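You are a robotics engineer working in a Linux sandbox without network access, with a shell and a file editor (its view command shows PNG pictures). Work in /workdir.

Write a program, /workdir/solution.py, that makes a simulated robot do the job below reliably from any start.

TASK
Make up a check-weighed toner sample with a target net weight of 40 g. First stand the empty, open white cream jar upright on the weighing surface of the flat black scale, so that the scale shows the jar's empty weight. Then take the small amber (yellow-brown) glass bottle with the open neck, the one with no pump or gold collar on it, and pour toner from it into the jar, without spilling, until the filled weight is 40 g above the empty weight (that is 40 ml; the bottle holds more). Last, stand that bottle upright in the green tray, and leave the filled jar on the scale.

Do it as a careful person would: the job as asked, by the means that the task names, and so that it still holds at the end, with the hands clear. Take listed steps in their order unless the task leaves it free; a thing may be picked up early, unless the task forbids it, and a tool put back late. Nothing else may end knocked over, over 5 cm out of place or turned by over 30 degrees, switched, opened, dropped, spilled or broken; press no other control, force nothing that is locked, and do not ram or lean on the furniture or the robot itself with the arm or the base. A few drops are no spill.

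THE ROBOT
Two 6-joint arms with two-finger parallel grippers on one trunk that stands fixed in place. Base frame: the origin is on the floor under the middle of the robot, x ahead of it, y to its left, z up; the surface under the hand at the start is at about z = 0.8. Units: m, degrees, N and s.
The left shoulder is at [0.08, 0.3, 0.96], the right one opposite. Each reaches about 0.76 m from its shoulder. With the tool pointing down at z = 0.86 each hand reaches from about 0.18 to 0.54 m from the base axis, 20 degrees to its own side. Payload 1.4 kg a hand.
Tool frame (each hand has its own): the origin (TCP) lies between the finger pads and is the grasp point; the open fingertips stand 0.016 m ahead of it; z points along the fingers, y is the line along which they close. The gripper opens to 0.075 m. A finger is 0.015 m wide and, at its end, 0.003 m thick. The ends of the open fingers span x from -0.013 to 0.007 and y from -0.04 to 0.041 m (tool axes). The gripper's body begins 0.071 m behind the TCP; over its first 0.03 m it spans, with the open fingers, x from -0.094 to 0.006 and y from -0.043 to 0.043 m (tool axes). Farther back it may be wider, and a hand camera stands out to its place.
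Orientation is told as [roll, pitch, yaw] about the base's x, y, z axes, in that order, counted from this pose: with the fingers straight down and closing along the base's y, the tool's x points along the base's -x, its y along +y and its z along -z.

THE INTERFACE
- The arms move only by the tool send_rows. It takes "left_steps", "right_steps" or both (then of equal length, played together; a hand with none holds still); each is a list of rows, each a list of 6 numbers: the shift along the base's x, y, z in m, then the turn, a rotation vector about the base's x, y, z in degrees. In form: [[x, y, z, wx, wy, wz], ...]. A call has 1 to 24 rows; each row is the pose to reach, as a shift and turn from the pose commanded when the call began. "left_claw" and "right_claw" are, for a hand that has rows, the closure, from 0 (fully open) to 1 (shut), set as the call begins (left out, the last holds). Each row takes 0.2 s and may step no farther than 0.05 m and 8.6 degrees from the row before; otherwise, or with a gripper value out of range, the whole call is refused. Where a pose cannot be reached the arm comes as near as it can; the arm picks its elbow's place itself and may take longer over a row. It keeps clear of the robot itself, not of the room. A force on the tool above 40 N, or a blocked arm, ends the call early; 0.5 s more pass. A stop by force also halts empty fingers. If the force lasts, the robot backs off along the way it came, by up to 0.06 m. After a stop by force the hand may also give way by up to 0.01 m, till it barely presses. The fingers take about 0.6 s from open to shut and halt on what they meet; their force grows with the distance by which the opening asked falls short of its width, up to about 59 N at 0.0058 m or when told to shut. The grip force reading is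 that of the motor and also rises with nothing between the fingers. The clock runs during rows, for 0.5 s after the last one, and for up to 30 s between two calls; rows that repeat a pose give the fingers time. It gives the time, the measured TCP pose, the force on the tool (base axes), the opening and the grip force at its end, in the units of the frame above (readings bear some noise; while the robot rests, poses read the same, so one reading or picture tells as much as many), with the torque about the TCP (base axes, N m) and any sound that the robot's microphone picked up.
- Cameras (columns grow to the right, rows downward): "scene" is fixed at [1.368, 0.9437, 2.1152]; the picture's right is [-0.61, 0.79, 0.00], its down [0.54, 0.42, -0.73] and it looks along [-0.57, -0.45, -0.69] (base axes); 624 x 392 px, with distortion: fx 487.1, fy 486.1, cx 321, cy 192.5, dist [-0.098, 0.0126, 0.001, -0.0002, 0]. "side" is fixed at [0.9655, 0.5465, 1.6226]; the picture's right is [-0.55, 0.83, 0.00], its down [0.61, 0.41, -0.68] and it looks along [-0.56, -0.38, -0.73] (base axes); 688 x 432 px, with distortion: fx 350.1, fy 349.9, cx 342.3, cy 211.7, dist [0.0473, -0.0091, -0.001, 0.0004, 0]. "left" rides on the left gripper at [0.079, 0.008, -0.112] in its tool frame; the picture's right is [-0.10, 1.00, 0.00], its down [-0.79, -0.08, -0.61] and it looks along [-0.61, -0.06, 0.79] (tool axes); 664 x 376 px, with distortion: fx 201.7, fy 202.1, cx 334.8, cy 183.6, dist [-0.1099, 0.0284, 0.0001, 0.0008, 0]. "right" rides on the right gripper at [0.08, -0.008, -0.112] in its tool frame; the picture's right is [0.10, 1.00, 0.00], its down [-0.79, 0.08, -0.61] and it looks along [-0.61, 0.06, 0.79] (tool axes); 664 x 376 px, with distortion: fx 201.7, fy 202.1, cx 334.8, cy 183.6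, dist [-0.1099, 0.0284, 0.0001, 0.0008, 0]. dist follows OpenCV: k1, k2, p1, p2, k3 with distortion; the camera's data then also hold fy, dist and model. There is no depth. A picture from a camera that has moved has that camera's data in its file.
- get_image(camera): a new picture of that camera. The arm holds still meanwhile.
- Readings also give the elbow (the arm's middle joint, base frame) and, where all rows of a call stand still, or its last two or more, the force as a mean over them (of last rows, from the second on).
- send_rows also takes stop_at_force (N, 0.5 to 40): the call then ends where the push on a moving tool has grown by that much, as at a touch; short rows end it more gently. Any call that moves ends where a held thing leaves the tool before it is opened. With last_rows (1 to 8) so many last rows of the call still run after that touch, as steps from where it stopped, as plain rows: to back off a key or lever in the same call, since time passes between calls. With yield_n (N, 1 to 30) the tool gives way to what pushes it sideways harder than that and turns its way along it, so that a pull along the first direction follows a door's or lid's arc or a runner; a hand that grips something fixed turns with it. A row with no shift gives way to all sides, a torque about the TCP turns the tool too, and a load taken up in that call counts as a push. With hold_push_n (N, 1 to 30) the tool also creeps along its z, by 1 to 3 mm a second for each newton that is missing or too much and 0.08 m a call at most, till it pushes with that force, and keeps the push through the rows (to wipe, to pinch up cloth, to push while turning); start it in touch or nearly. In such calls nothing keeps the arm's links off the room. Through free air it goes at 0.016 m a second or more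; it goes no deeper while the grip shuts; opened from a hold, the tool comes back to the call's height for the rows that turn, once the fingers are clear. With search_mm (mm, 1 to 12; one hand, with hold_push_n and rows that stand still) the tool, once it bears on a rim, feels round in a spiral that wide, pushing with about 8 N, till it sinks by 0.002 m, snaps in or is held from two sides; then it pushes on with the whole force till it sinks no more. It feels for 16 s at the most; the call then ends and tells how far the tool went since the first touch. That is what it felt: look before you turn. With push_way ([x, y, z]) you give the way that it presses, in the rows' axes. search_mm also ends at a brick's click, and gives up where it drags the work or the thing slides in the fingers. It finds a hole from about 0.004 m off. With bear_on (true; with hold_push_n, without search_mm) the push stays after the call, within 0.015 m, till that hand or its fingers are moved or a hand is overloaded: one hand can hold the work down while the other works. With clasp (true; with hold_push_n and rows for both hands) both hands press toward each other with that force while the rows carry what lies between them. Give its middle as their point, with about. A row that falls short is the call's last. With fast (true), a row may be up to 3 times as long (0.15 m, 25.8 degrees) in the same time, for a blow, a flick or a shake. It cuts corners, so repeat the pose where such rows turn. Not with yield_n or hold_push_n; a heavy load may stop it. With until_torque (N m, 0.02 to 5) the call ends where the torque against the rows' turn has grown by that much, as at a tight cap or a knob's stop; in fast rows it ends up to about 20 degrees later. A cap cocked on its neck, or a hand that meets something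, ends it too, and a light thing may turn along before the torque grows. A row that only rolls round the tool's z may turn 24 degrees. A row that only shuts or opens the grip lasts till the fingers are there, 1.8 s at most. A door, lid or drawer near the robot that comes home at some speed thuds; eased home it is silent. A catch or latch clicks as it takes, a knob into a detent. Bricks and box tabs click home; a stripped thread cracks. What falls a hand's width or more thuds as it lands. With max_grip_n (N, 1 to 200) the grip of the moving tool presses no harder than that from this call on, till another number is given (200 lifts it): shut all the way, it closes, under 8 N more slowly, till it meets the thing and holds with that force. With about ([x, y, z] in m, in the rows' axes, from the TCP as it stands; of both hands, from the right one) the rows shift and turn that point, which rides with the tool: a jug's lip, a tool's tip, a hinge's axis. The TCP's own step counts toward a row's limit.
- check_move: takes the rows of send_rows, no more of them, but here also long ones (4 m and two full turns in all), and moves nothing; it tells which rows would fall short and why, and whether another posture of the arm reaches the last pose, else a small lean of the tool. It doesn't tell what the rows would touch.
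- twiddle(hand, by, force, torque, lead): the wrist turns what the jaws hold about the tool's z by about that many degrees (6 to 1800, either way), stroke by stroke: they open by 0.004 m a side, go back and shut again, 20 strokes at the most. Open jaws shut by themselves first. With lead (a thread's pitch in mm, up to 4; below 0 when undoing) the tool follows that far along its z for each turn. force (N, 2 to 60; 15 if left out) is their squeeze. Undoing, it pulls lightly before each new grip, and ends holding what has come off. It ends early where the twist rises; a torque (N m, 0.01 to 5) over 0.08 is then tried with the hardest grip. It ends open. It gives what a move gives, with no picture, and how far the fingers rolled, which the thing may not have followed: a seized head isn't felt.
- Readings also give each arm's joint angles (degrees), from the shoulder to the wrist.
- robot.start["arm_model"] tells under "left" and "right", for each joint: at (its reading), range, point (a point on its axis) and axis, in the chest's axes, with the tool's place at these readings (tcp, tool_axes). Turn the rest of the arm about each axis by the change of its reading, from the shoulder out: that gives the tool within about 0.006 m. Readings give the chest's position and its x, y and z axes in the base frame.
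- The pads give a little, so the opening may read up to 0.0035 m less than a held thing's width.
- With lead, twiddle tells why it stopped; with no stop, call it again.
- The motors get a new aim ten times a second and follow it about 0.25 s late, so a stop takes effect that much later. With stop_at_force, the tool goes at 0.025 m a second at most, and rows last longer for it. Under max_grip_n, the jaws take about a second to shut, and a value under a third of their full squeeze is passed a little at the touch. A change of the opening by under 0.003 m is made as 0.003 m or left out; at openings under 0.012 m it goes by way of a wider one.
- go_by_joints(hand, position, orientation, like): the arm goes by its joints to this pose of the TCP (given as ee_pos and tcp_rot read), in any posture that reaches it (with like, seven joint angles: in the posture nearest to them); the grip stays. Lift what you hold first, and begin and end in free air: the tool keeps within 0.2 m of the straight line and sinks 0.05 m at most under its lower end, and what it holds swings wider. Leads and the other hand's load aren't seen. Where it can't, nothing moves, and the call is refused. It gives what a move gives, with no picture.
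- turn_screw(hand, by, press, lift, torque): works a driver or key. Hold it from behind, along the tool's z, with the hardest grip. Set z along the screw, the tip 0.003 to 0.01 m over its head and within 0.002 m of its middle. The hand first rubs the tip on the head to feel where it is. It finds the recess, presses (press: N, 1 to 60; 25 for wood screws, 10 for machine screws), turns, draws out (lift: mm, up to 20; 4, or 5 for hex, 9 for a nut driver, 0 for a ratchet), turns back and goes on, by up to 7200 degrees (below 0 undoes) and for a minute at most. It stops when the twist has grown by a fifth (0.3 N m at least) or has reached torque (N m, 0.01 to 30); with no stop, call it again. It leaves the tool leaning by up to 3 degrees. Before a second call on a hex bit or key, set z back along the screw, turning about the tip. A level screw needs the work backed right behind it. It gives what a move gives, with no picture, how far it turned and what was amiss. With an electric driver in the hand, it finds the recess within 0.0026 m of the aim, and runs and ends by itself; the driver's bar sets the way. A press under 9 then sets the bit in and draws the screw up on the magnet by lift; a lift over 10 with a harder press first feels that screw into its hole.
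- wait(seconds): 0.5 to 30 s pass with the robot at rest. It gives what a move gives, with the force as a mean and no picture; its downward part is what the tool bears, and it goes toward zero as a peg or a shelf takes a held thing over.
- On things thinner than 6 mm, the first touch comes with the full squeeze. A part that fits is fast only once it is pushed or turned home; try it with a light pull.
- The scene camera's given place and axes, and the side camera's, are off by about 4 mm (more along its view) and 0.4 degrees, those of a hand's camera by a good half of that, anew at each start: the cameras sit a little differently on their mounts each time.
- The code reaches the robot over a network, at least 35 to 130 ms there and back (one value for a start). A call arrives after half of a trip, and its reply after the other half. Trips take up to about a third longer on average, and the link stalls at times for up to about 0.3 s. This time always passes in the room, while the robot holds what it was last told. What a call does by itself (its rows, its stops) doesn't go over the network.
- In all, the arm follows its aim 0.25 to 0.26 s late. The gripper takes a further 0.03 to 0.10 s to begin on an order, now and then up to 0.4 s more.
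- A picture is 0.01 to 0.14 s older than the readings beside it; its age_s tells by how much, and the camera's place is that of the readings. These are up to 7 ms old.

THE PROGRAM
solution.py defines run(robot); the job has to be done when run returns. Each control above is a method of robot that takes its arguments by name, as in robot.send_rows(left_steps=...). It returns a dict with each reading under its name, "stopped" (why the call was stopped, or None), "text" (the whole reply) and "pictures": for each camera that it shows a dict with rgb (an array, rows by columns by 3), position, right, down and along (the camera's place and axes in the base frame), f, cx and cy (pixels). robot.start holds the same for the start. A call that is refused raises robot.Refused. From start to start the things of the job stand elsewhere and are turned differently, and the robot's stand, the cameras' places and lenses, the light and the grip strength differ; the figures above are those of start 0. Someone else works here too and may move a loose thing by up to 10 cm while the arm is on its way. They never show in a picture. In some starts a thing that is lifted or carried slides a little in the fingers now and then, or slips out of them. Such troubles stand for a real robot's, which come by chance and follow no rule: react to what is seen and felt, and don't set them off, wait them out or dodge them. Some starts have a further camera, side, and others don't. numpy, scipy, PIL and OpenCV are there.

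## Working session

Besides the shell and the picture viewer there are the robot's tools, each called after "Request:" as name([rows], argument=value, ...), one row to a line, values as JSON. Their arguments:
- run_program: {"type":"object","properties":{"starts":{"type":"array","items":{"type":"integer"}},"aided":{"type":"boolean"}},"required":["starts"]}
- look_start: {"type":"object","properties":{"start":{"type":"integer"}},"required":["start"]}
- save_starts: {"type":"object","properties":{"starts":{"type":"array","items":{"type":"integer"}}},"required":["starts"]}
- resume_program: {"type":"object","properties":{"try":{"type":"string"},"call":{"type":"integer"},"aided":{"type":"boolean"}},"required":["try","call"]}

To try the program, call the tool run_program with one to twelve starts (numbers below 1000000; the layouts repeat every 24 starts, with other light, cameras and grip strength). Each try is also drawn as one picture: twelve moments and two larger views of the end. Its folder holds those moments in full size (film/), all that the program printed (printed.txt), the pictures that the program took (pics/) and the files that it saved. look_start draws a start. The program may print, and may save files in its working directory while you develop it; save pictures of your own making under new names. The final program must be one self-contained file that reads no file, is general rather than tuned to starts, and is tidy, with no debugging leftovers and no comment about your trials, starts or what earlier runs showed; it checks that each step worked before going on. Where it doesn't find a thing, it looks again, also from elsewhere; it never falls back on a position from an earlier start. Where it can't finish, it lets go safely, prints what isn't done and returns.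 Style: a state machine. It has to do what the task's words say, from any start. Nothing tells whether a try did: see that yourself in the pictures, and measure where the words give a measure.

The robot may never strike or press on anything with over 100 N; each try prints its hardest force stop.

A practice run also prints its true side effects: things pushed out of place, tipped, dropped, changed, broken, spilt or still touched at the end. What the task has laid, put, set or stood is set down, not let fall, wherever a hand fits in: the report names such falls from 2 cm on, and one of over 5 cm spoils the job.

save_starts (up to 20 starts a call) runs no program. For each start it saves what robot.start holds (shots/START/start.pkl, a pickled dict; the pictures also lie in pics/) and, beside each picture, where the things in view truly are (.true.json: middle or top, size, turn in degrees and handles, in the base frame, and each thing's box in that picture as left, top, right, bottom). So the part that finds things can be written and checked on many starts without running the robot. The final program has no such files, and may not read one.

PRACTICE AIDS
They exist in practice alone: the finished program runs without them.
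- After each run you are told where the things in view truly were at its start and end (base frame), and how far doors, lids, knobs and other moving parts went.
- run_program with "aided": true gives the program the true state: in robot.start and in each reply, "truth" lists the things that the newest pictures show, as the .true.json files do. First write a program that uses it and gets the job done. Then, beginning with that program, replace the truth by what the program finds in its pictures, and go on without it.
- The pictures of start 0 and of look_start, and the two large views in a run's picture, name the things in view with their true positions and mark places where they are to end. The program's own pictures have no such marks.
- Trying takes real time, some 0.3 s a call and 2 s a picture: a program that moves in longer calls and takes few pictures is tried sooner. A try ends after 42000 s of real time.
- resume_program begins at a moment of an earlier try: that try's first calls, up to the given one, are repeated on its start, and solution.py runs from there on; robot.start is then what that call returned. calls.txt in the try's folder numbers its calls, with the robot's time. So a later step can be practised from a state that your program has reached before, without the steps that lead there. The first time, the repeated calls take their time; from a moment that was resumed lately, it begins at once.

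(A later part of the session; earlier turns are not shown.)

```bash
cd /workdir && ls && ls src dev runs && wc -l src/*.py
```

```text
dev
pics
runs
shots
solution.py
src
start0
view
dev:
base.py
cal1.py
cal2.py
disp.py
e1.py
e2.py
e3.py
e4.py
e5.py
e6.py
e7.py
ehelp.py
err11.py
feas.py
feas2.py
fing.py
geo1.py
geo2.py
geo3.py
kin0.py
lay.py
layouts.py
lib.py
log.py
mont.py
sheet.py
show.py
survey.py
v1.py
v2.py
v3.py
vis0.py

runs:
003_start0
004_start0
005_start10
005_start4
006_start13
007_start13
008_start14
009_start11
009_start2
010_start11

src:
10_geometry.py
20_camera.py
30_things.py
40_arm.py
50_planning.py
  135 src/10_geometry.py
  187 src/20_camera.py
  186 src/30_things.py
  214 src/40_arm.py
  168 src/50_planning.py
  890 total
```

```bash
cd /workdir && cat src/10_geometry.py src/20_camera.py
```

```text
import itertools
import math

import cv2
import numpy as np
from scipy.spatial.distance import cdist
from scipy.spatial.transform import Rotation

HANDS = ("left", "right")
UP = np.array([0.0, 0.0, 1.0])

# ----------------------------------------------------------------------------
# Rotations and arm kinematics (m, degrees; everything takes stacked arrays)
# ----------------------------------------------------------------------------

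FINGERS_DOWN = np.diag([-1.0, 1.0, -1.0])
JOINT_MIN = np.array([-148.0, -88.0, 2.0, -88.0, 2.0, -118.0])
JOINT_MAX = np.array([173.0, 118.0, 175.0, 88.0, 178.0, 118.0])
SHOULDER_OFFSET = 0.02
UPPER_ARM = 0.264
FOREARM = np.array([-0.06, 0.0, 0.245])
WRIST_LINK = 0.074
WRIST_TO_TCP = np.array([0.044, 0.0, 0.1663])


def turn(axis, degrees):
    """Rotation about the x (0), y (1) or z (2) axis."""
    angle = np.radians(np.asarray(degrees, float))
    i, j = (axis + 1) % 3, (axis + 2) % 3
    R = np.zeros(angle.shape + (3, 3))
    R[..., axis, axis] = 1.0
    R[..., i, i] = R[..., j, j] = np.cos(angle)
    R[..., j, i] = np.sin(angle)
    R[..., i, j] = -np.sin(angle)
    return R


def from_rotvec(vector):
    return Rotation.from_rotvec(vector, degrees=True).as_matrix()


def to_rotvec(R):
    return Rotation.from_matrix(R).as_rotvec(degrees=True)


def apply(R, vector):
    return (R @ np.asarray(vector, float)[..., None])[..., 0]


def length(vector):
    return np.linalg.norm(vector, axis=-1)


def unit(vector):
    return vector / (length(vector)[..., None] + 1e-12)


def heading_of(vector):
    return np.degrees(np.arctan2(vector[..., 1], vector[..., 0]))


def toward(heading):
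    return turn(2, heading)[..., 0]


def wrap(degrees):
    return (degrees + 180.0) % 360.0 - 180.0


def at_height(point, z):
    point = np.array(point, float)
    point[..., 2] = z
    return point


def leaning(heading, lean):
    """Tool orientation whose fingers lean from straight down toward a heading."""
    return turn(2, heading) @ turn(1, -np.asarray(lean, float)) @ FINGERS_DOWN


def combinations(*axes):
    """Every combination of the axes' values, as one flat array for each axis."""
    return [a.ravel() for a in np.meshgrid(*axes, indexing="ij")]


class Chain:
    """One arm's linkage, with the offsets by which it differs from its readings."""

    def __init__(self, hand, error=np.zeros(9)):
        self.hand = hand
        self.sign = -1.0 if hand == "left" else 1.0
        self.offsets = error[:6]
        self.base = np.array([0.06, -0.3 * self.sign, 0.96]) + error[6:9]

    def links(self, joints):
        """Shoulder, elbow, forearm end, wrist and TCP, then the tool's orientation."""
        q = np.asarray(joints, float) + self.offsets
        R = turn(2, self.sign * q[..., 0])
        points = [self.base + R[..., 0] * SHOULDER_OFFSET]
        for i, link in ((1, UPPER_ARM * UP), (2, FOREARM), (3, WRIST_LINK * UP)):
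            R = R @ turn(1, q[..., i])
            points.append(points[-1] + R @ link)
        R = R @ turn(0, self.sign * (q[..., 4] - 90.0)) @ turn(2, self.sign * q[..., 5])
        points.append(points[-1] + R @ WRIST_TO_TCP)
        return points, R

    def pose(self, joints):
        points, R = self.links(joints)
        return points[-1], R

    def solve(self, position, R):
        """Joint readings for a tool pose, and their slack: degrees to the nearest
        joint limit or half the millimetres to full stretch; below 0 is out of reach."""
        wrist = position - R @ WRIST_TO_TCP - self.base
        yaw = heading_of(wrist)
        local = turn(2, -yaw) @ R
        swing = np.degrees(np.arcsin(np.clip(-local[..., 1, 2], -1.0, 1.0)))
        roll = np.degrees(np.arctan2(local[..., 1, 0], local[..., 1, 1]))
        pitch = np.arctan2(local[..., 0, 2], local[..., 2, 2])
        pitch = np.where(pitch < -np.pi / 2, pitch + 2 * np.pi, pitch)
        out = length(wrist[..., :2]) - SHOULDER_OFFSET - WRIST_LINK * np.sin(pitch)
        up = wrist[..., 2] - WRIST_LINK * np.cos(pitch)
        span, forearm = np.hypot(out, up), length(FOREARM)
        cosine = (span ** 2 - UPPER_ARM ** 2 - forearm ** 2) / (2 * UPPER_ARM * forearm)
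        bend = np.arccos(np.clip(cosine, -1.0, 1.0))
        shoulder = np.arctan2(out, up) - np.arctan2(
            forearm * np.sin(bend), UPPER_ARM + forearm * np.cos(bend))
        elbow = bend - np.arctan2(FOREARM[0], FOREARM[2])
        planar = np.degrees([shoulder, elbow, pitch - shoulder - elbow])
        q = np.stack([self.sign * yaw, *planar, 90.0 + self.sign * swing, self.sign * roll], -1)
        q = q - self.offsets
        slack = np.minimum(q - JOINT_MIN, JOINT_MAX - q).min(-1)
        return q, np.minimum(slack, 500.0 * (UPPER_ARM + forearm - span))


# ----------------------------------------------------------------------------
# Cameras and outline fitting
# ----------------------------------------------------------------------------

class Picture:
    """A picture with its lens, and the image planes worked out from it."""

    def __init__(self, data):
        self.rgb = np.asarray(data["rgb"], np.float32)
        self.focal = np.array([data["f"], data.get("fy", data["f"])], float)
        self.centre = np.array([data["cx"], data["cy"]], float)
        self.dist = np.asarray(data.get("dist", np.zeros(5)), float)
        self.position = np.asarray(data["position"], float)
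        axes = np.stack([data["right"], data["down"], data["along"]], 1)
        self.axes = Rotation.from_matrix(axes).as_matrix()
        self.blockers = np.zeros((0, 4))
        self._planes = {}

    def placed(self, position, axes):
        """The same picture, taken to be made from another camera pose."""
        other = object.__new__(Picture)
        other.__dict__.update(self.__dict__, position=position, axes=axes)
        return other

    def nudged(self, twist):
        return self.placed(self.position + twist[:3], from_rotvec(twist[3:]) @ self.axes)

    def project(self, points):
        local = (points - self.position) @ self.axes
        depth = np.maximum(local[..., 2], 1e-3)
        x, y = np.clip(local[..., 0] / depth, -4, 4), np.clip(local[..., 1] / depth, -4, 4)
        k1, k2, p1, p2, k3 = self.dist
        r2 = x * x + y * y
        gain = 1 + r2 * (k1 + r2 * (k2 + r2 * k3))
        bent = np.stack([x * gain + 2 * p1 * x * y + p2 * (r2 + 2 * x * x),
                         y * gain + p1 * (r2 + 2 * y * y) + 2 * p2 * x * y], -1)
        return self.centre + self.focal * bent

    def inside(self, pixels, border=2):
        size = np.array(self.rgb.shape[1::-1])
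        return ((pixels >= border) & (pixels <= size - 1 - border)).all(-1)

    def shows(self, points, border=2):
        """Whether points lie in the frame with no part of the robot in front of them."""
        ray = points - self.position
        reach = length(ray)
        ray = ray / reach[..., None]
        clear = (ray @ self.axes[:, 2] > 0.3) & self.inside(self.project(points), border)
        offset, radius = self.blockers[:, :3] - self.position, self.blockers[:, 3]
        ahead = ray @ offset.T
        hit = ((offset ** 2).sum(1) - ahead ** 2 < radius ** 2) & (ahead > 0)
        return clear & ~(hit & (ahead < reach[..., None])).any(-1)

    def pixel_size(self, point):
        """Metres that one pixel covers at a point."""
        return length(point - self.position) / self.focal[0]

    def plane(self, name, blur=0.7):
        """'light' is the root of the brightness; 'amber' and 'green' are colour shares
        with the picture's own colour cast taken out, and 'vivid' is any colour."""
        key = (name, round(blur, 1))
        if key not in self._planes:
            if "balanced" not in self._planes:
                self._planes["balanced"] = white_balanced(self.rgb)
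            r, g, b = cv2.split(cv2.GaussianBlur(self._planes["balanced"], (0, 0), blur))
            total = (r + g + b) / 3 + 12.0
            if name == "light":
                plane = np.sqrt(total / 128.0)
            elif name == "amber":
                plane = (r - b) / total
            elif name == "green":
                plane = (g - np.maximum(r, b)) / total
            else:
                plane = (np.maximum(np.maximum(r, g), b) - np.minimum(np.minimum(r, g), b)) / total
            self._planes[key] = plane.astype(np.float32)
        return self._planes[key]

    def sample(self, name, pixels, blur=0.7):
        return sample(self.plane(name, blur), pixels)


def white_balanced(rgb):
    """Takes out the colour cast, given that most of the room is grey."""
    pixels = rgb[::3, ::3].reshape(-1, 3)
    pixels = pixels[(pixels.min(1) > 35) & (pixels.max(1) < 240)]
    if len(pixels) < 100:
        return rgb
    shares = pixels / pixels.mean(1, keepdims=True)
    cast = np.median(shares, 0)
    for spread in (0.08, 0.05):
        near = length(shares - cast) < spread
        if near.any():
            cast = np.median(shares[near], 0)
    return (rgb / cast).astype(np.float32)


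def sample(plane, pixels):
    flat = pixels.reshape(-1, 2).astype(np.float32)
    count = len(flat)
    flat = np.pad(flat, ((0, -count % 1024), (0, 0))).reshape(-1, 1024, 2)
    values = cv2.remap(plane, flat, None, cv2.INTER_LINEAR, borderMode=cv2.BORDER_REPLICATE)
    return values.ravel()[:count].reshape(pixels.shape[:-1])


class Outline:
    """Points on a thing's edges: the edge's tangent there, a direction that points
    out across it, and whether the outside is lighter (1), darker (-1) or either (0)."""

    def __init__(self, points, tangents, outward, polarity):
        self.points, self.tangents, self.outward = points, tangents, outward
        self.polarity = np.asarray(polarity, float)

    def seen_in(self, picture):
        """The points' pixels and the edges' outward normals in the picture."""
        pixels = picture.project(self.points)
        along = picture.project(self.points + 1e-4 * self.tangents) - pixels
        out = picture.project(self.points + 1e-4 * self.outward) - pixels
        normals = unit(np.stack([along[..., 1], -along[..., 0]], -1))
        return pixels, normals * np.sign((normals * out).sum(-1))[..., None]

    def signed(self, step):
        return np.where(self.polarity == 0, np.abs(step), step * self.polarity)


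def edge_steps(picture, name, pixels, normals, blur):
    """How much lighter a plane is just outside the edge points than just inside."""
    reach = 1.3 * blur * normals
    return picture.sample(name, pixels + reach, blur) - picture.sample(name, pixels - reach, blur)


class Fit:
    """Result of fit_outline: the values, how well the edges pin them down (inverse
    covariance), and the share of the visible outline that lies on an edge."""

    def __init__(self, values, information, support, visible):
        self.values, self.information = values, information
        self.support, self.visible = support, visible


def fit_outline(model, sigma, start=None, search=True, contrast=0.06, planes=("light",)):
    """Fits values, expected at 0 within sigma, so that model(values), a picture and an
    outline, lies on the picture's edges: a random search first, then least squares."""
    sigma = np.asarray(sigma, float)
    count = len(sigma)
    mean = np.zeros(count) if start is None else np.asarray(start) / sigma

    def linearised(at):
        picture, outline = model(at * sigma)
        pixels, normals = outline.seen_in(picture)
        moved = [model((at + 1e-3 * e) * sigma) for e in np.eye(count)]
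        jacobian = np.stack([(p.project(o.points) - pixels) * 1e3 for p, o in moved], -1)
        return picture, outline, pixels, normals, jacobian, picture.shows(outline.points)

    def response(picture, outline, pixels, normals, blur):
        steps = [edge_steps(picture, name, pixels, normals, blur) for name in planes]
        return sum(outline.signed(step) for step in steps)

    if search:
        random, spread = np.random.default_rng(0), np.eye(count)
        for blur in (4.0, 3.0, 3.0, 2.0, 2.0, 1.4, 1.4):
            picture, outline, pixels, normals, jacobian, visible = linearised(mean)
            trials = random.multivariate_normal(np.zeros(count), spread, 1200)
            moved = pixels + np.einsum("nij,tj->tni", jacobian, trials)
            evidence = np.tanh(response(picture, outline, moved, normals, blur) / (2 * contrast))
            score = (evidence * (visible & picture.inside(moved))).sum(1)
            best = trials[np.argsort(score - 0.5 * ((mean + trials) ** 2).sum(1))[-60:]]
            mean, spread = mean + best.mean(0), 1.3 * np.atleast_2d(np.cov(best.T))
    for reach in (5.0, 3.0, 2.0, 2.0):
        picture, outline, pixels, normals, jacobian, visible = linearised(mean)
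        offsets = np.arange(-reach, reach + 0.1, 0.5)
        probes = pixels + offsets[:, None, None] * normals
        profile = response(picture, outline, probes, normals, 0.7).T
        peak = profile.max(1)
        near = np.abs(offsets - offsets[profile.argmax(1), None]) < 1.6
        crest = np.clip(profile - 0.6 * peak[:, None], 0, None) * near
        found = crest @ offsets / (crest.sum(1) + 1e-9)
        trust = visible * np.clip(peak / contrast, 0, 1)
        rows, step = np.einsum("nij,ni->nj", jacobian, normals), np.zeros(count)
        for _ in range(6):
            weight = trust / (1 + ((found - rows @ step) / (0.35 * reach)) ** 2)
            information = rows.T @ (rows * weight[:, None])
            step = np.linalg.solve(information + np.eye(count), rows.T @ (weight * found) - mean)
        mean = mean + step
    support = (weight > 0.4).sum() / max(visible.sum(), 1)
    return Fit(mean * sigma, information / np.outer(sigma, sigma), support, visible.mean())
```

```bash
cd /workdir && cat src/30_things.py src/40_arm.py
```

```text
# ----------------------------------------------------------------------------
# The shapes of the things of the job
# ----------------------------------------------------------------------------

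TABLE = 0.8


def rounded_rectangle(width, depth, radius, spacing):
    """Points round a rectangle with rounded corners, and their outward normals."""
    points, normals = [], []
    for quarter, (across, along) in enumerate([(width, depth), (depth, width)] * 2):
        R = turn(2, 90 * quarter)
        count = round((along - 2 * radius) / spacing)
        for share in (np.arange(count) + 0.5) / count - 0.5:
            points.append(R @ [across / 2, (along - 2 * radius) * share, 0])
            normals.append(R[:, 0])
        for way in toward([15, 45, 75]) if radius > spacing / 2 else []:
            points.append(R @ ([across / 2 - radius, along / 2 - radius, 0] + radius * way))
            normals.append(R @ way)
    return np.array(points), np.array(normals)


def ring_of_spheres(radius, z, size):
    """Spheres (x, y, z, radius) that fill out a round body's edge at one height."""
    return [(*((radius - size) * way + z * UP), size) for way in toward(np.arange(0, 360, 45))]


def block_distance(points, size, corner, top, wall=None):
    """Distance from an upright block with rounded corners, or from its wall alone."""
    flat = np.abs(points[..., :2]) - (np.asarray(size) / 2 - corner)
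    side = length(np.maximum(flat, 0)) + np.minimum(flat.max(-1), 0) - corner
    if wall is not None:
        side = np.abs(side + wall / 2) - wall / 2
    return prism_distance(side, points[..., 2] - top)


def prism_distance(side, above):
    outside = np.hypot(np.maximum(side, 0), np.maximum(above, 0))
    return outside + np.minimum(np.maximum(side, above), 0)


class Thing:
    """Where a thing is, or a stack of places where it may be: its foot's middle and its axes."""

    def __init__(self, foot, axes=np.eye(3)):
        self.foot, self.axes = np.asarray(foot, float), axes

    def at(self, local):
        return self.foot + apply(self.axes, local)

    def local(self, point):
        return (point - self.foot) @ self.axes

    def slid(self, dx, dy, yaw=0.0):
        return type(self)(self.foot + [dx, dy, 0.0], turn(2, yaw) @ self.axes)

    def seen_from(self, position, R):
        """The thing in the frame of a tool at this pose."""
        return type(self)((self.foot - position) @ R, R.T @ self.axes)

    def carried_by(self, position, R):
        """The thing, given in the tool's frame, when the tool is at this pose."""
        return type(self)(position + R @ self.foot, R @ self.axes)

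    def tool_for(self, foot, axes):
        """The tool's pose that brings the thing, given in the tool's frame, to a place."""
        R = axes @ self.axes.T
        return foot - R @ self.foot, R

    @property
    def tilt(self):
        return np.degrees(np.arccos(np.clip(self.axes[..., 2, 2], -1.0, 1.0)))

    def outline(self, eye):
        points, tangents, outward, polarity = self.edges(self.local(eye))
        return Outline(self.at(points), tangents @ self.axes.T, outward @ self.axes.T, polarity)


class Stand(Thing):
    """The robot's own plate, mast and shoulders."""

    def distance(self, points):
        shoulders = np.abs(points - [0.06, 0.0, 0.0]) - [0.0, 0.3, 0.0]
        return np.minimum.reduce([
            block_distance(points - [0.04, 0.0, 0.0], [0.25, 0.87], 0.0, 0.865),
            block_distance(points - [-0.05, 0.0, 0.0], 0.08, 0.04, 2.0),
            block_distance(shoulders, 0.13, 0.065, 1.01)])


class Scale(Thing):
    """Its x runs along the display's text, its y from the display to the pan."""

    NAME = "scale"
    SIZE, HEIGHT = np.array([0.17, 0.22]), 0.018
    PAN, PAN_SIZE = np.array([0.0, 0.018, HEIGHT]), np.array([0.146, 0.14])
    DISPLAY, DISPLAY_SIZE = np.array([0.0, -0.086, 0.0184]), np.array([0.061, 0.025])
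    RIM = rounded_rectangle(0.1685, 0.2187, 0.02, 0.008)
    WINDOW = rounded_rectangle(*DISPLAY_SIZE, 0.001, 0.004)

    def edges(self, eye):
        rim, out = self.RIM
        far = ((eye - rim) * out).sum(1) < 0
        points = np.r_[rim[far] + 0.0166 * UP, self.WINDOW[0] + self.DISPLAY]
        outward = np.r_[out[far], self.WINDOW[1]]
        polarity = np.where(np.arange(len(points)) < far.sum(), 1, -1)
        return points, np.cross(UP, outward), outward, polarity

    def distance(self, points):
        return block_distance(self.local(points), self.SIZE, 0.02, self.HEIGHT + 0.003)

    def carries(self, jar):
        off = np.abs(self.local(jar.foot) - self.PAN)
        return off[2] < 0.005 and (off[:2] < self.PAN_SIZE / 2 - 0.025).all()


class Tray(Thing):
    NAME = "tray"
    SIZE, HEIGHT, FLOOR = np.array([0.24, 0.18]), 0.035, 0.004
    RIM = rounded_rectangle(*SIZE, 0.016, 0.012)
    BOTTOM = rounded_rectangle(*(SIZE - 0.012), 0.016, 0.012)

    def edges(self, eye):
        (rim, rim_out), (bottom, bottom_out) = self.RIM, self.BOTTOM
        far = ((eye - rim) * rim_out).sum(1) < 0.15 * eye[2]
        near = ((eye - bottom) * bottom_out).sum(1) > 0.25 * eye[2]
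        points = np.r_[rim[far] + (self.HEIGHT - 0.001) * UP, bottom[near] + 0.001 * UP]
        outward = np.r_[rim_out[far], bottom_out[near]]
        return points, np.cross(UP, outward), outward, -np.ones(len(points))

    def distance(self, points):
        return block_distance(self.local(points), self.SIZE, 0.016, self.HEIGHT, wall=0.008)

    def carries(self, bottle):
        return (np.abs(self.local(bottle.foot))[:2] < self.SIZE / 2 - 0.02).all()


class Vessel(Thing):
    """A round thing. SIDES are stretches of its wall (radius and height of both ends, number
    of points); ARCS are half circles (radius, height, 1 on the eye's side or -1 beyond,
    polarity, number of points)."""

    def edges(self, eye):
        facing, reach = heading_of(eye), max(length(eye[:2]), 1e-3)
        parts = []
        for r0, z0, r1, z1, count in self.SIDES:
            share = ((np.arange(count) + 0.5) / count)[:, None]
            grazing = (r0 + (r1 - r0) / (z1 - z0) * (eye[2] - z0)) / reach
            for side in (-1, 1) if abs(grazing) < 0.8 else ():
                way = toward(np.full(count, facing + side * math.degrees(math.acos(grazing))))
                along = (r1 - r0) * way + (z1 - z0) * UP
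                parts.append((r0 * way + z0 * UP + share * along, unit(along), way, np.zeros(count)))
        for radius, z, side, polarity, count in self.ARCS:
            flip = 1.0 if eye[2] > z else -1.0
            way = side * flip * toward(facing + np.linspace(-60, 60, count))
            outward = way + (UP if z > self.HEIGHT / 2 else -UP) * (polarity == 0)
            parts.append((radius * way + z * UP, np.cross(UP, way), outward, np.full(count, polarity)))
        return [np.concatenate(column) for column in zip(*parts)]

    def distance(self, points):
        points = self.local(points)
        off_axis = length(points[..., :2])
        return np.min([prism_distance(off_axis - r, points[..., 2] - z) for r, z in self.STEPS], 0)


class Jar(Vessel):
    NAME = "jar"
    RADIUS, HEIGHT = 0.034, 0.056
    GRIP_HEIGHT, GRIP_FORCE = 0.032, 25
    STEPS = [(RADIUS, 0.041), (0.03, HEIGHT)]
    SIDES = [(RADIUS, 0.004, RADIUS, 0.038, 6)]
    ARCS = [(0.033, 0.0015, 1, 0, 9), (0.03, HEIGHT, -1, 0, 9), (0.0265, HEIGHT, 1, 1, 9)]
    SPHERES = np.array(ring_of_spheres(0.035, 0.01, 0.012) + ring_of_spheres(0.034, 0.04, 0.016))


class Bottle(Vessel):
    NAME = "bottle"
    RADIUS, HEIGHT, MOUTH = 0.022, 0.088, 0.008
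    GRIP_HEIGHT, GRIP_FORCE = 0.045, 40
    STEPS = [(RADIUS, 0.061), (0.016, 0.068), (0.01, HEIGHT)]
    SIDES = [(RADIUS, 0.004, RADIUS, 0.058, 8), (RADIUS, 0.058, 0.0095, 0.072, 4),
             (0.0095, 0.073, 0.0095, HEIGHT, 4)]
    ARCS = [(0.021, 0.001, 1, 0, 7), (0.009, HEIGHT, -1, 0, 5)]
    SPHERES = np.array(ring_of_spheres(0.023, 0.005, 0.006) + ring_of_spheres(RADIUS, 0.055, 0.008)
                       + [(0, 0, z, 0.022) for z in (0.022, 0.035, 0.048)] + [(0, 0, 0.08, 0.012)])


# ----------------------------------------------------------------------------
# The arms: readings, self-calibration and moves
# ----------------------------------------------------------------------------

OPEN = 0.075
# Spread of the joint offsets, the shoulder's shift, and the camera's shift and turn.
ERROR_SPREAD = np.array([1, 0.6, 0.6, 3, 3, 3, 0.015, 0.015, 0.01] + [0.002] * 3 + [0.25] * 3)
VIEW_SPREAD = np.array([0.001] * 3 + [0.25] * 3)
# A finger as rows of spheres: tool z, their places along tool x, and the finger's thickness.
FINGER = [(0.012, (0.002, -0.006), 0.006), (0.0, (0.002, -0.008, -0.016), 0.008),
          (-0.015, (0.0, -0.015, -0.028), 0.012), (-0.03, (-0.002, -0.022, -0.042), 0.017),
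          (-0.045, (-0.005, -0.03, -0.056), 0.024), (-0.058, (-0.006, -0.044, -0.082), 0.025)]


class Trouble(Exception):
    """A step of the job has not worked."""


class Slipped(Trouble):
    """The hand no longer holds what it held."""


def twist_between(first, second):
    return np.concatenate([second[0] - first[0], to_rotvec(second[1] @ first[1].T)], -1)


def gripper_spheres(gap, sign):
    """Fingers, body, motor, stalk and camera, as (x, y, z, radius) in the tool's frame."""
    fingers = [(x, side * (gap + thickness) / 2, z, thickness / 2)
               for z, places, thickness in FINGER for x in places for side in (-1, 1)]
    body = [(x, y, -0.082, 0.019) for x in (-0.012, -0.044, -0.076) for y in (-0.026, 0, 0.026)]
    motor = [(-0.044, 0.0, z, 0.036) for z in (-0.105, -0.135)]
    camera = [(x, -0.008 * sign, -0.12, r) for x, r in ((0.02, 0.015), (0.05, 0.012), (0.086, 0.019))]
    return np.array(fingers + body + motor + camera)


class Arm:
    def __init__(self, robot, reading, hand):
        self.robot, self.reading, self.hand = robot, reading, hand
        self.nominal = Chain(hand)
        self.aim, self.goal, self.lead = self.read_pose, self.joints, np.zeros(6)
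        self.grip = None
        self.tried = []
        self.forget()
        picture, (position, R) = self.snap(), self.read_pose
        self.mount = (picture.position - position) @ R, R.T @ picture.axes

    # Where it is

    @property
    def read_pose(self):
        R = Rotation.from_euler("xyz", self.reading[f"{self.hand}_tcp_rot"], degrees=True)
        return np.array(self.reading[f"{self.hand}_ee_pos"]), R.as_matrix() @ FINGERS_DOWN

    @property
    def joints(self):
        return self.nominal.solve(*self.read_pose)[0]

    @property
    def pose(self):
        return self.chain.pose(self.joints)

    @property
    def gap(self):
        return self.reading[f"{self.hand}_finger_gap"]

    @property
    def held(self):
        return self.grip.carried_by(*self.pose)

    def spheres(self, joints, grip=None):
        """Spheres that cover the arm's links (the first seven), what it holds, and the gripper."""
        (shoulder, elbow, forearm, wrist, tcp), R = self.chain.links(joints)
        links = [(shoulder + elbow) / 2, *np.linspace(elbow, forearm, 5), wrist]
        tool = gripper_spheres(2 * grip.RADIUS if grip else OPEN, self.chain.sign)
        if grip:
            tool = np.r_[np.c_[grip.at(grip.SPHERES[:, :3]), grip.SPHERES[:, 3]], tool]
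        centres = np.concatenate(
            [np.stack(links, -2), tcp[..., None, :] + tool[:, :3] @ R.swapaxes(-1, -2)], -2)
        radii = np.r_[0.05, 0.06, 0.05, 0.045, 0.04, 0.045, 0.055, tool[:, 3]]
        return np.concatenate([centres, np.ones_like(centres[..., :1]) * radii[:, None]], -1)

    # The camera, and what its views of the scale tell about the arm

    def snap(self):
        return Picture(self.robot.get_image(camera=self.hand)["pictures"][self.hand])

    def forget(self):
        self.sightings, self.misfit = [], 0.0
        self.error, self.covariance = np.zeros(15), np.diag(ERROR_SPREAD ** 2)
        self.chain = self.nominal

    def camera_pose(self, joints, error=None):
        error = self.error if error is None else error
        position, R = Chain(self.hand, error).pose(joints)
        place, axes = self.mount
        return position + R @ (place + error[9:12]), R @ from_rotvec(error[12:]) @ axes

    def camera_jacobian(self, joints):
        pose, steps = self.camera_pose(joints), ERROR_SPREAD * 1e-3
        moved = [self.camera_pose(joints, self.error + step) for step in np.diag(steps)]
        return np.stack([twist_between(pose, other) for other in moved], 1) / steps

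    def sight(self, picture, scale):
        """Refines the arm's error from a picture of the scale; tells whether it was seen."""
        jacobian = self.camera_jacobian(self.joints)
        sigma = np.sqrt(np.diag(jacobian @ self.covariance @ jacobian.T)) + 2 * VIEW_SPREAD
        outline = scale.outline(picture.position)
        fit = fit_outline(lambda twist: (picture.nudged(twist), outline), sigma)
        log('  sight', self.hand, round(fit.support, 2), round(fit.visible, 2), fit.values * ([1e3] * 3 + [1] * 3))  #DEV
        if fit.support < 0.65 or fit.visible < 0.6:
            return False
        seen = picture.nudged(fit.values)
        scatter = np.linalg.inv(fit.information + np.diag(0.01 / sigma ** 2))
        weight = np.linalg.inv(scatter + np.diag(VIEW_SPREAD ** 2))
        self.sightings.append((self.joints, (seen.position, seen.axes), weight))
        for _ in range(4):
            self.refine_error()
        log('  error', round(self.misfit, 1), (self.error * ([1] * 6 + [1e3] * 6 + [1] * 3)).round(1))  #DEV
        return True

    def refine_error(self):
        information, pull = np.diag(ERROR_SPREAD ** -2), -self.error / ERROR_SPREAD ** 2
        self.misfit = 0.0
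        for joints, pose, weight in self.sightings:
            miss = twist_between(self.camera_pose(joints), pose)
            jacobian = self.camera_jacobian(joints)
            information += jacobian.T @ weight @ jacobian
            pull += jacobian.T @ weight @ miss
            self.misfit = max(self.misfit, miss @ weight @ miss)
        self.covariance = np.linalg.inv(information)
        self.error = self.error + self.covariance @ pull
        self.chain = Chain(self.hand, self.error)

    # Moves. The arm is meant to be at `goal`; it is commanded to `aim`, which lies beyond
    # the goal by `lead`, to make up for sag and friction.

    @property
    def miss(self):
        return twist_between(self.read_pose, self.nominal.pose(self.goal))

    def paced(self, waypoints, pace):
        """Joints for each row through the waypoints, easing in and out; pace 1 is the longest rows."""
        corners = np.vstack([self.goal, waypoints])
        path = np.vstack([np.linspace(a, b, 30) for a, b in zip(corners, corners[1:])])
        position, R = self.nominal.pose(path)
        steps = np.maximum(length(np.diff(position, axis=0)) / 0.035,
                           length(to_rotvec(R[1:] @ R[:-1].swapaxes(1, 2))) / 7.0)
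        progress = np.r_[0.0, np.cumsum(steps / pace + 1e-9)]
        count = np.arange(math.ceil(min(progress[-1] + 2, 2 * progress[-1])))
        speed = np.minimum(np.minimum(count, count[::-1]) + 1, 3)
        marks = np.cumsum(speed) / speed.sum() * progress[-1]
        return np.stack([np.interp(marks, progress, q) for q in path.T], 1)

    def can_follow(self, waypoints):
        """Asks the robot whether its own limits let it through the waypoints."""
        path = self.paced(waypoints, 1.0)
        path = path[::-math.ceil(len(path) / 24)][::-1]
        rows = twist_between(self.aim, self.nominal.pose(path))
        try:
            reply = self.robot.check_move(**{f"{self.hand}_steps": rows.tolist()})
        except self.robot.Refused:
            log('  CHECK refused')  #DEV
            return False
        if any("fall short" in key for key in reply): log('  CHECK', reply['text'][:200], np.round(waypoints[-1]))  #DEV
        return not any("fall short" in key for key in reply)

    def follow(self, waypoints, pace=1.0, lead=None):
        path = self.paced(waypoints, pace)
        limit = np.array([0.025] * 3 + [3.0] * 3)
        lead = self.lead if lead is None else np.clip(lead, -limit, limit)
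        change = lead - self.lead
        change /= max(1.0, length(change[:3]) / 0.012 / len(path), length(change[3:]) / 1.2 / len(path))
        leads = np.linspace(self.lead, self.lead + change, len(path) + 1)[1:]
        position, R = self.nominal.pose(path)
        self.goal, self.lead = path[-1], leads[-1]
        self.send(position + leads[:, :3], from_rotvec(leads[:, 3:]) @ R)

    def send(self, position, R, **options):
        for first in range(0, len(position), 24):
            part = position[first:first + 24], R[first:first + 24]
            rows = twist_between(self.aim, part)
            reply = self.robot.send_rows(**{f"{self.hand}_steps": rows.tolist()}, **options)
            self.reading.update(reply)
            self.aim = part[0][-1], part[1][-1]
            log(f"   {self.hand[0]} t={reply['t']} n={len(rows)} p={self.pose[0]} miss={(self.miss * ([1e3] * 3 + [1] * 3)).round(1)} lead={(self.lead[:3] * 1e3).round(0)} gap={self.gap}", reply['stopped'] or '', *[v for k, v in reply.items() if 'reach' in k or 'sound' in k or 'heard' in k])  #DEV
            if reply["stopped"] or any("out of reach" in key for key in reply):
                self.aim, self.goal, self.lead = self.read_pose, self.joints, np.zeros(6)
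                self.check_grip()
                raise Trouble(f"the {self.hand} arm was stopped on its way")
            self.check_grip()

    def settle(self, tolerance=0.002, tries=3):
        """Leads the aim past the goal by as much as the arm stays short of it."""
        for _ in range(tries):
            if length(self.miss[:3]) < tolerance and length(self.miss[3:]) < 600 * tolerance:
                break
            self.follow([self.goal], lead=self.lead + self.miss)

    def work_fingers(self, closure, **options):
        self.send(*[np.array([part] * 2) for part in self.aim], **{f"{self.hand}_claw": closure}, **options)

    def check_grip(self):
        if self.grip and self.gap < 2 * self.grip.RADIUS - 0.012:
            name, self.grip = self.grip.NAME, None
            raise Slipped(f"the {name} slipped out of the {self.hand} hand")

    def let_go(self):
        self.grip = None
        for _ in range(3):
            if self.gap < OPEN - 0.001:
                self.work_fingers(0.0)
```

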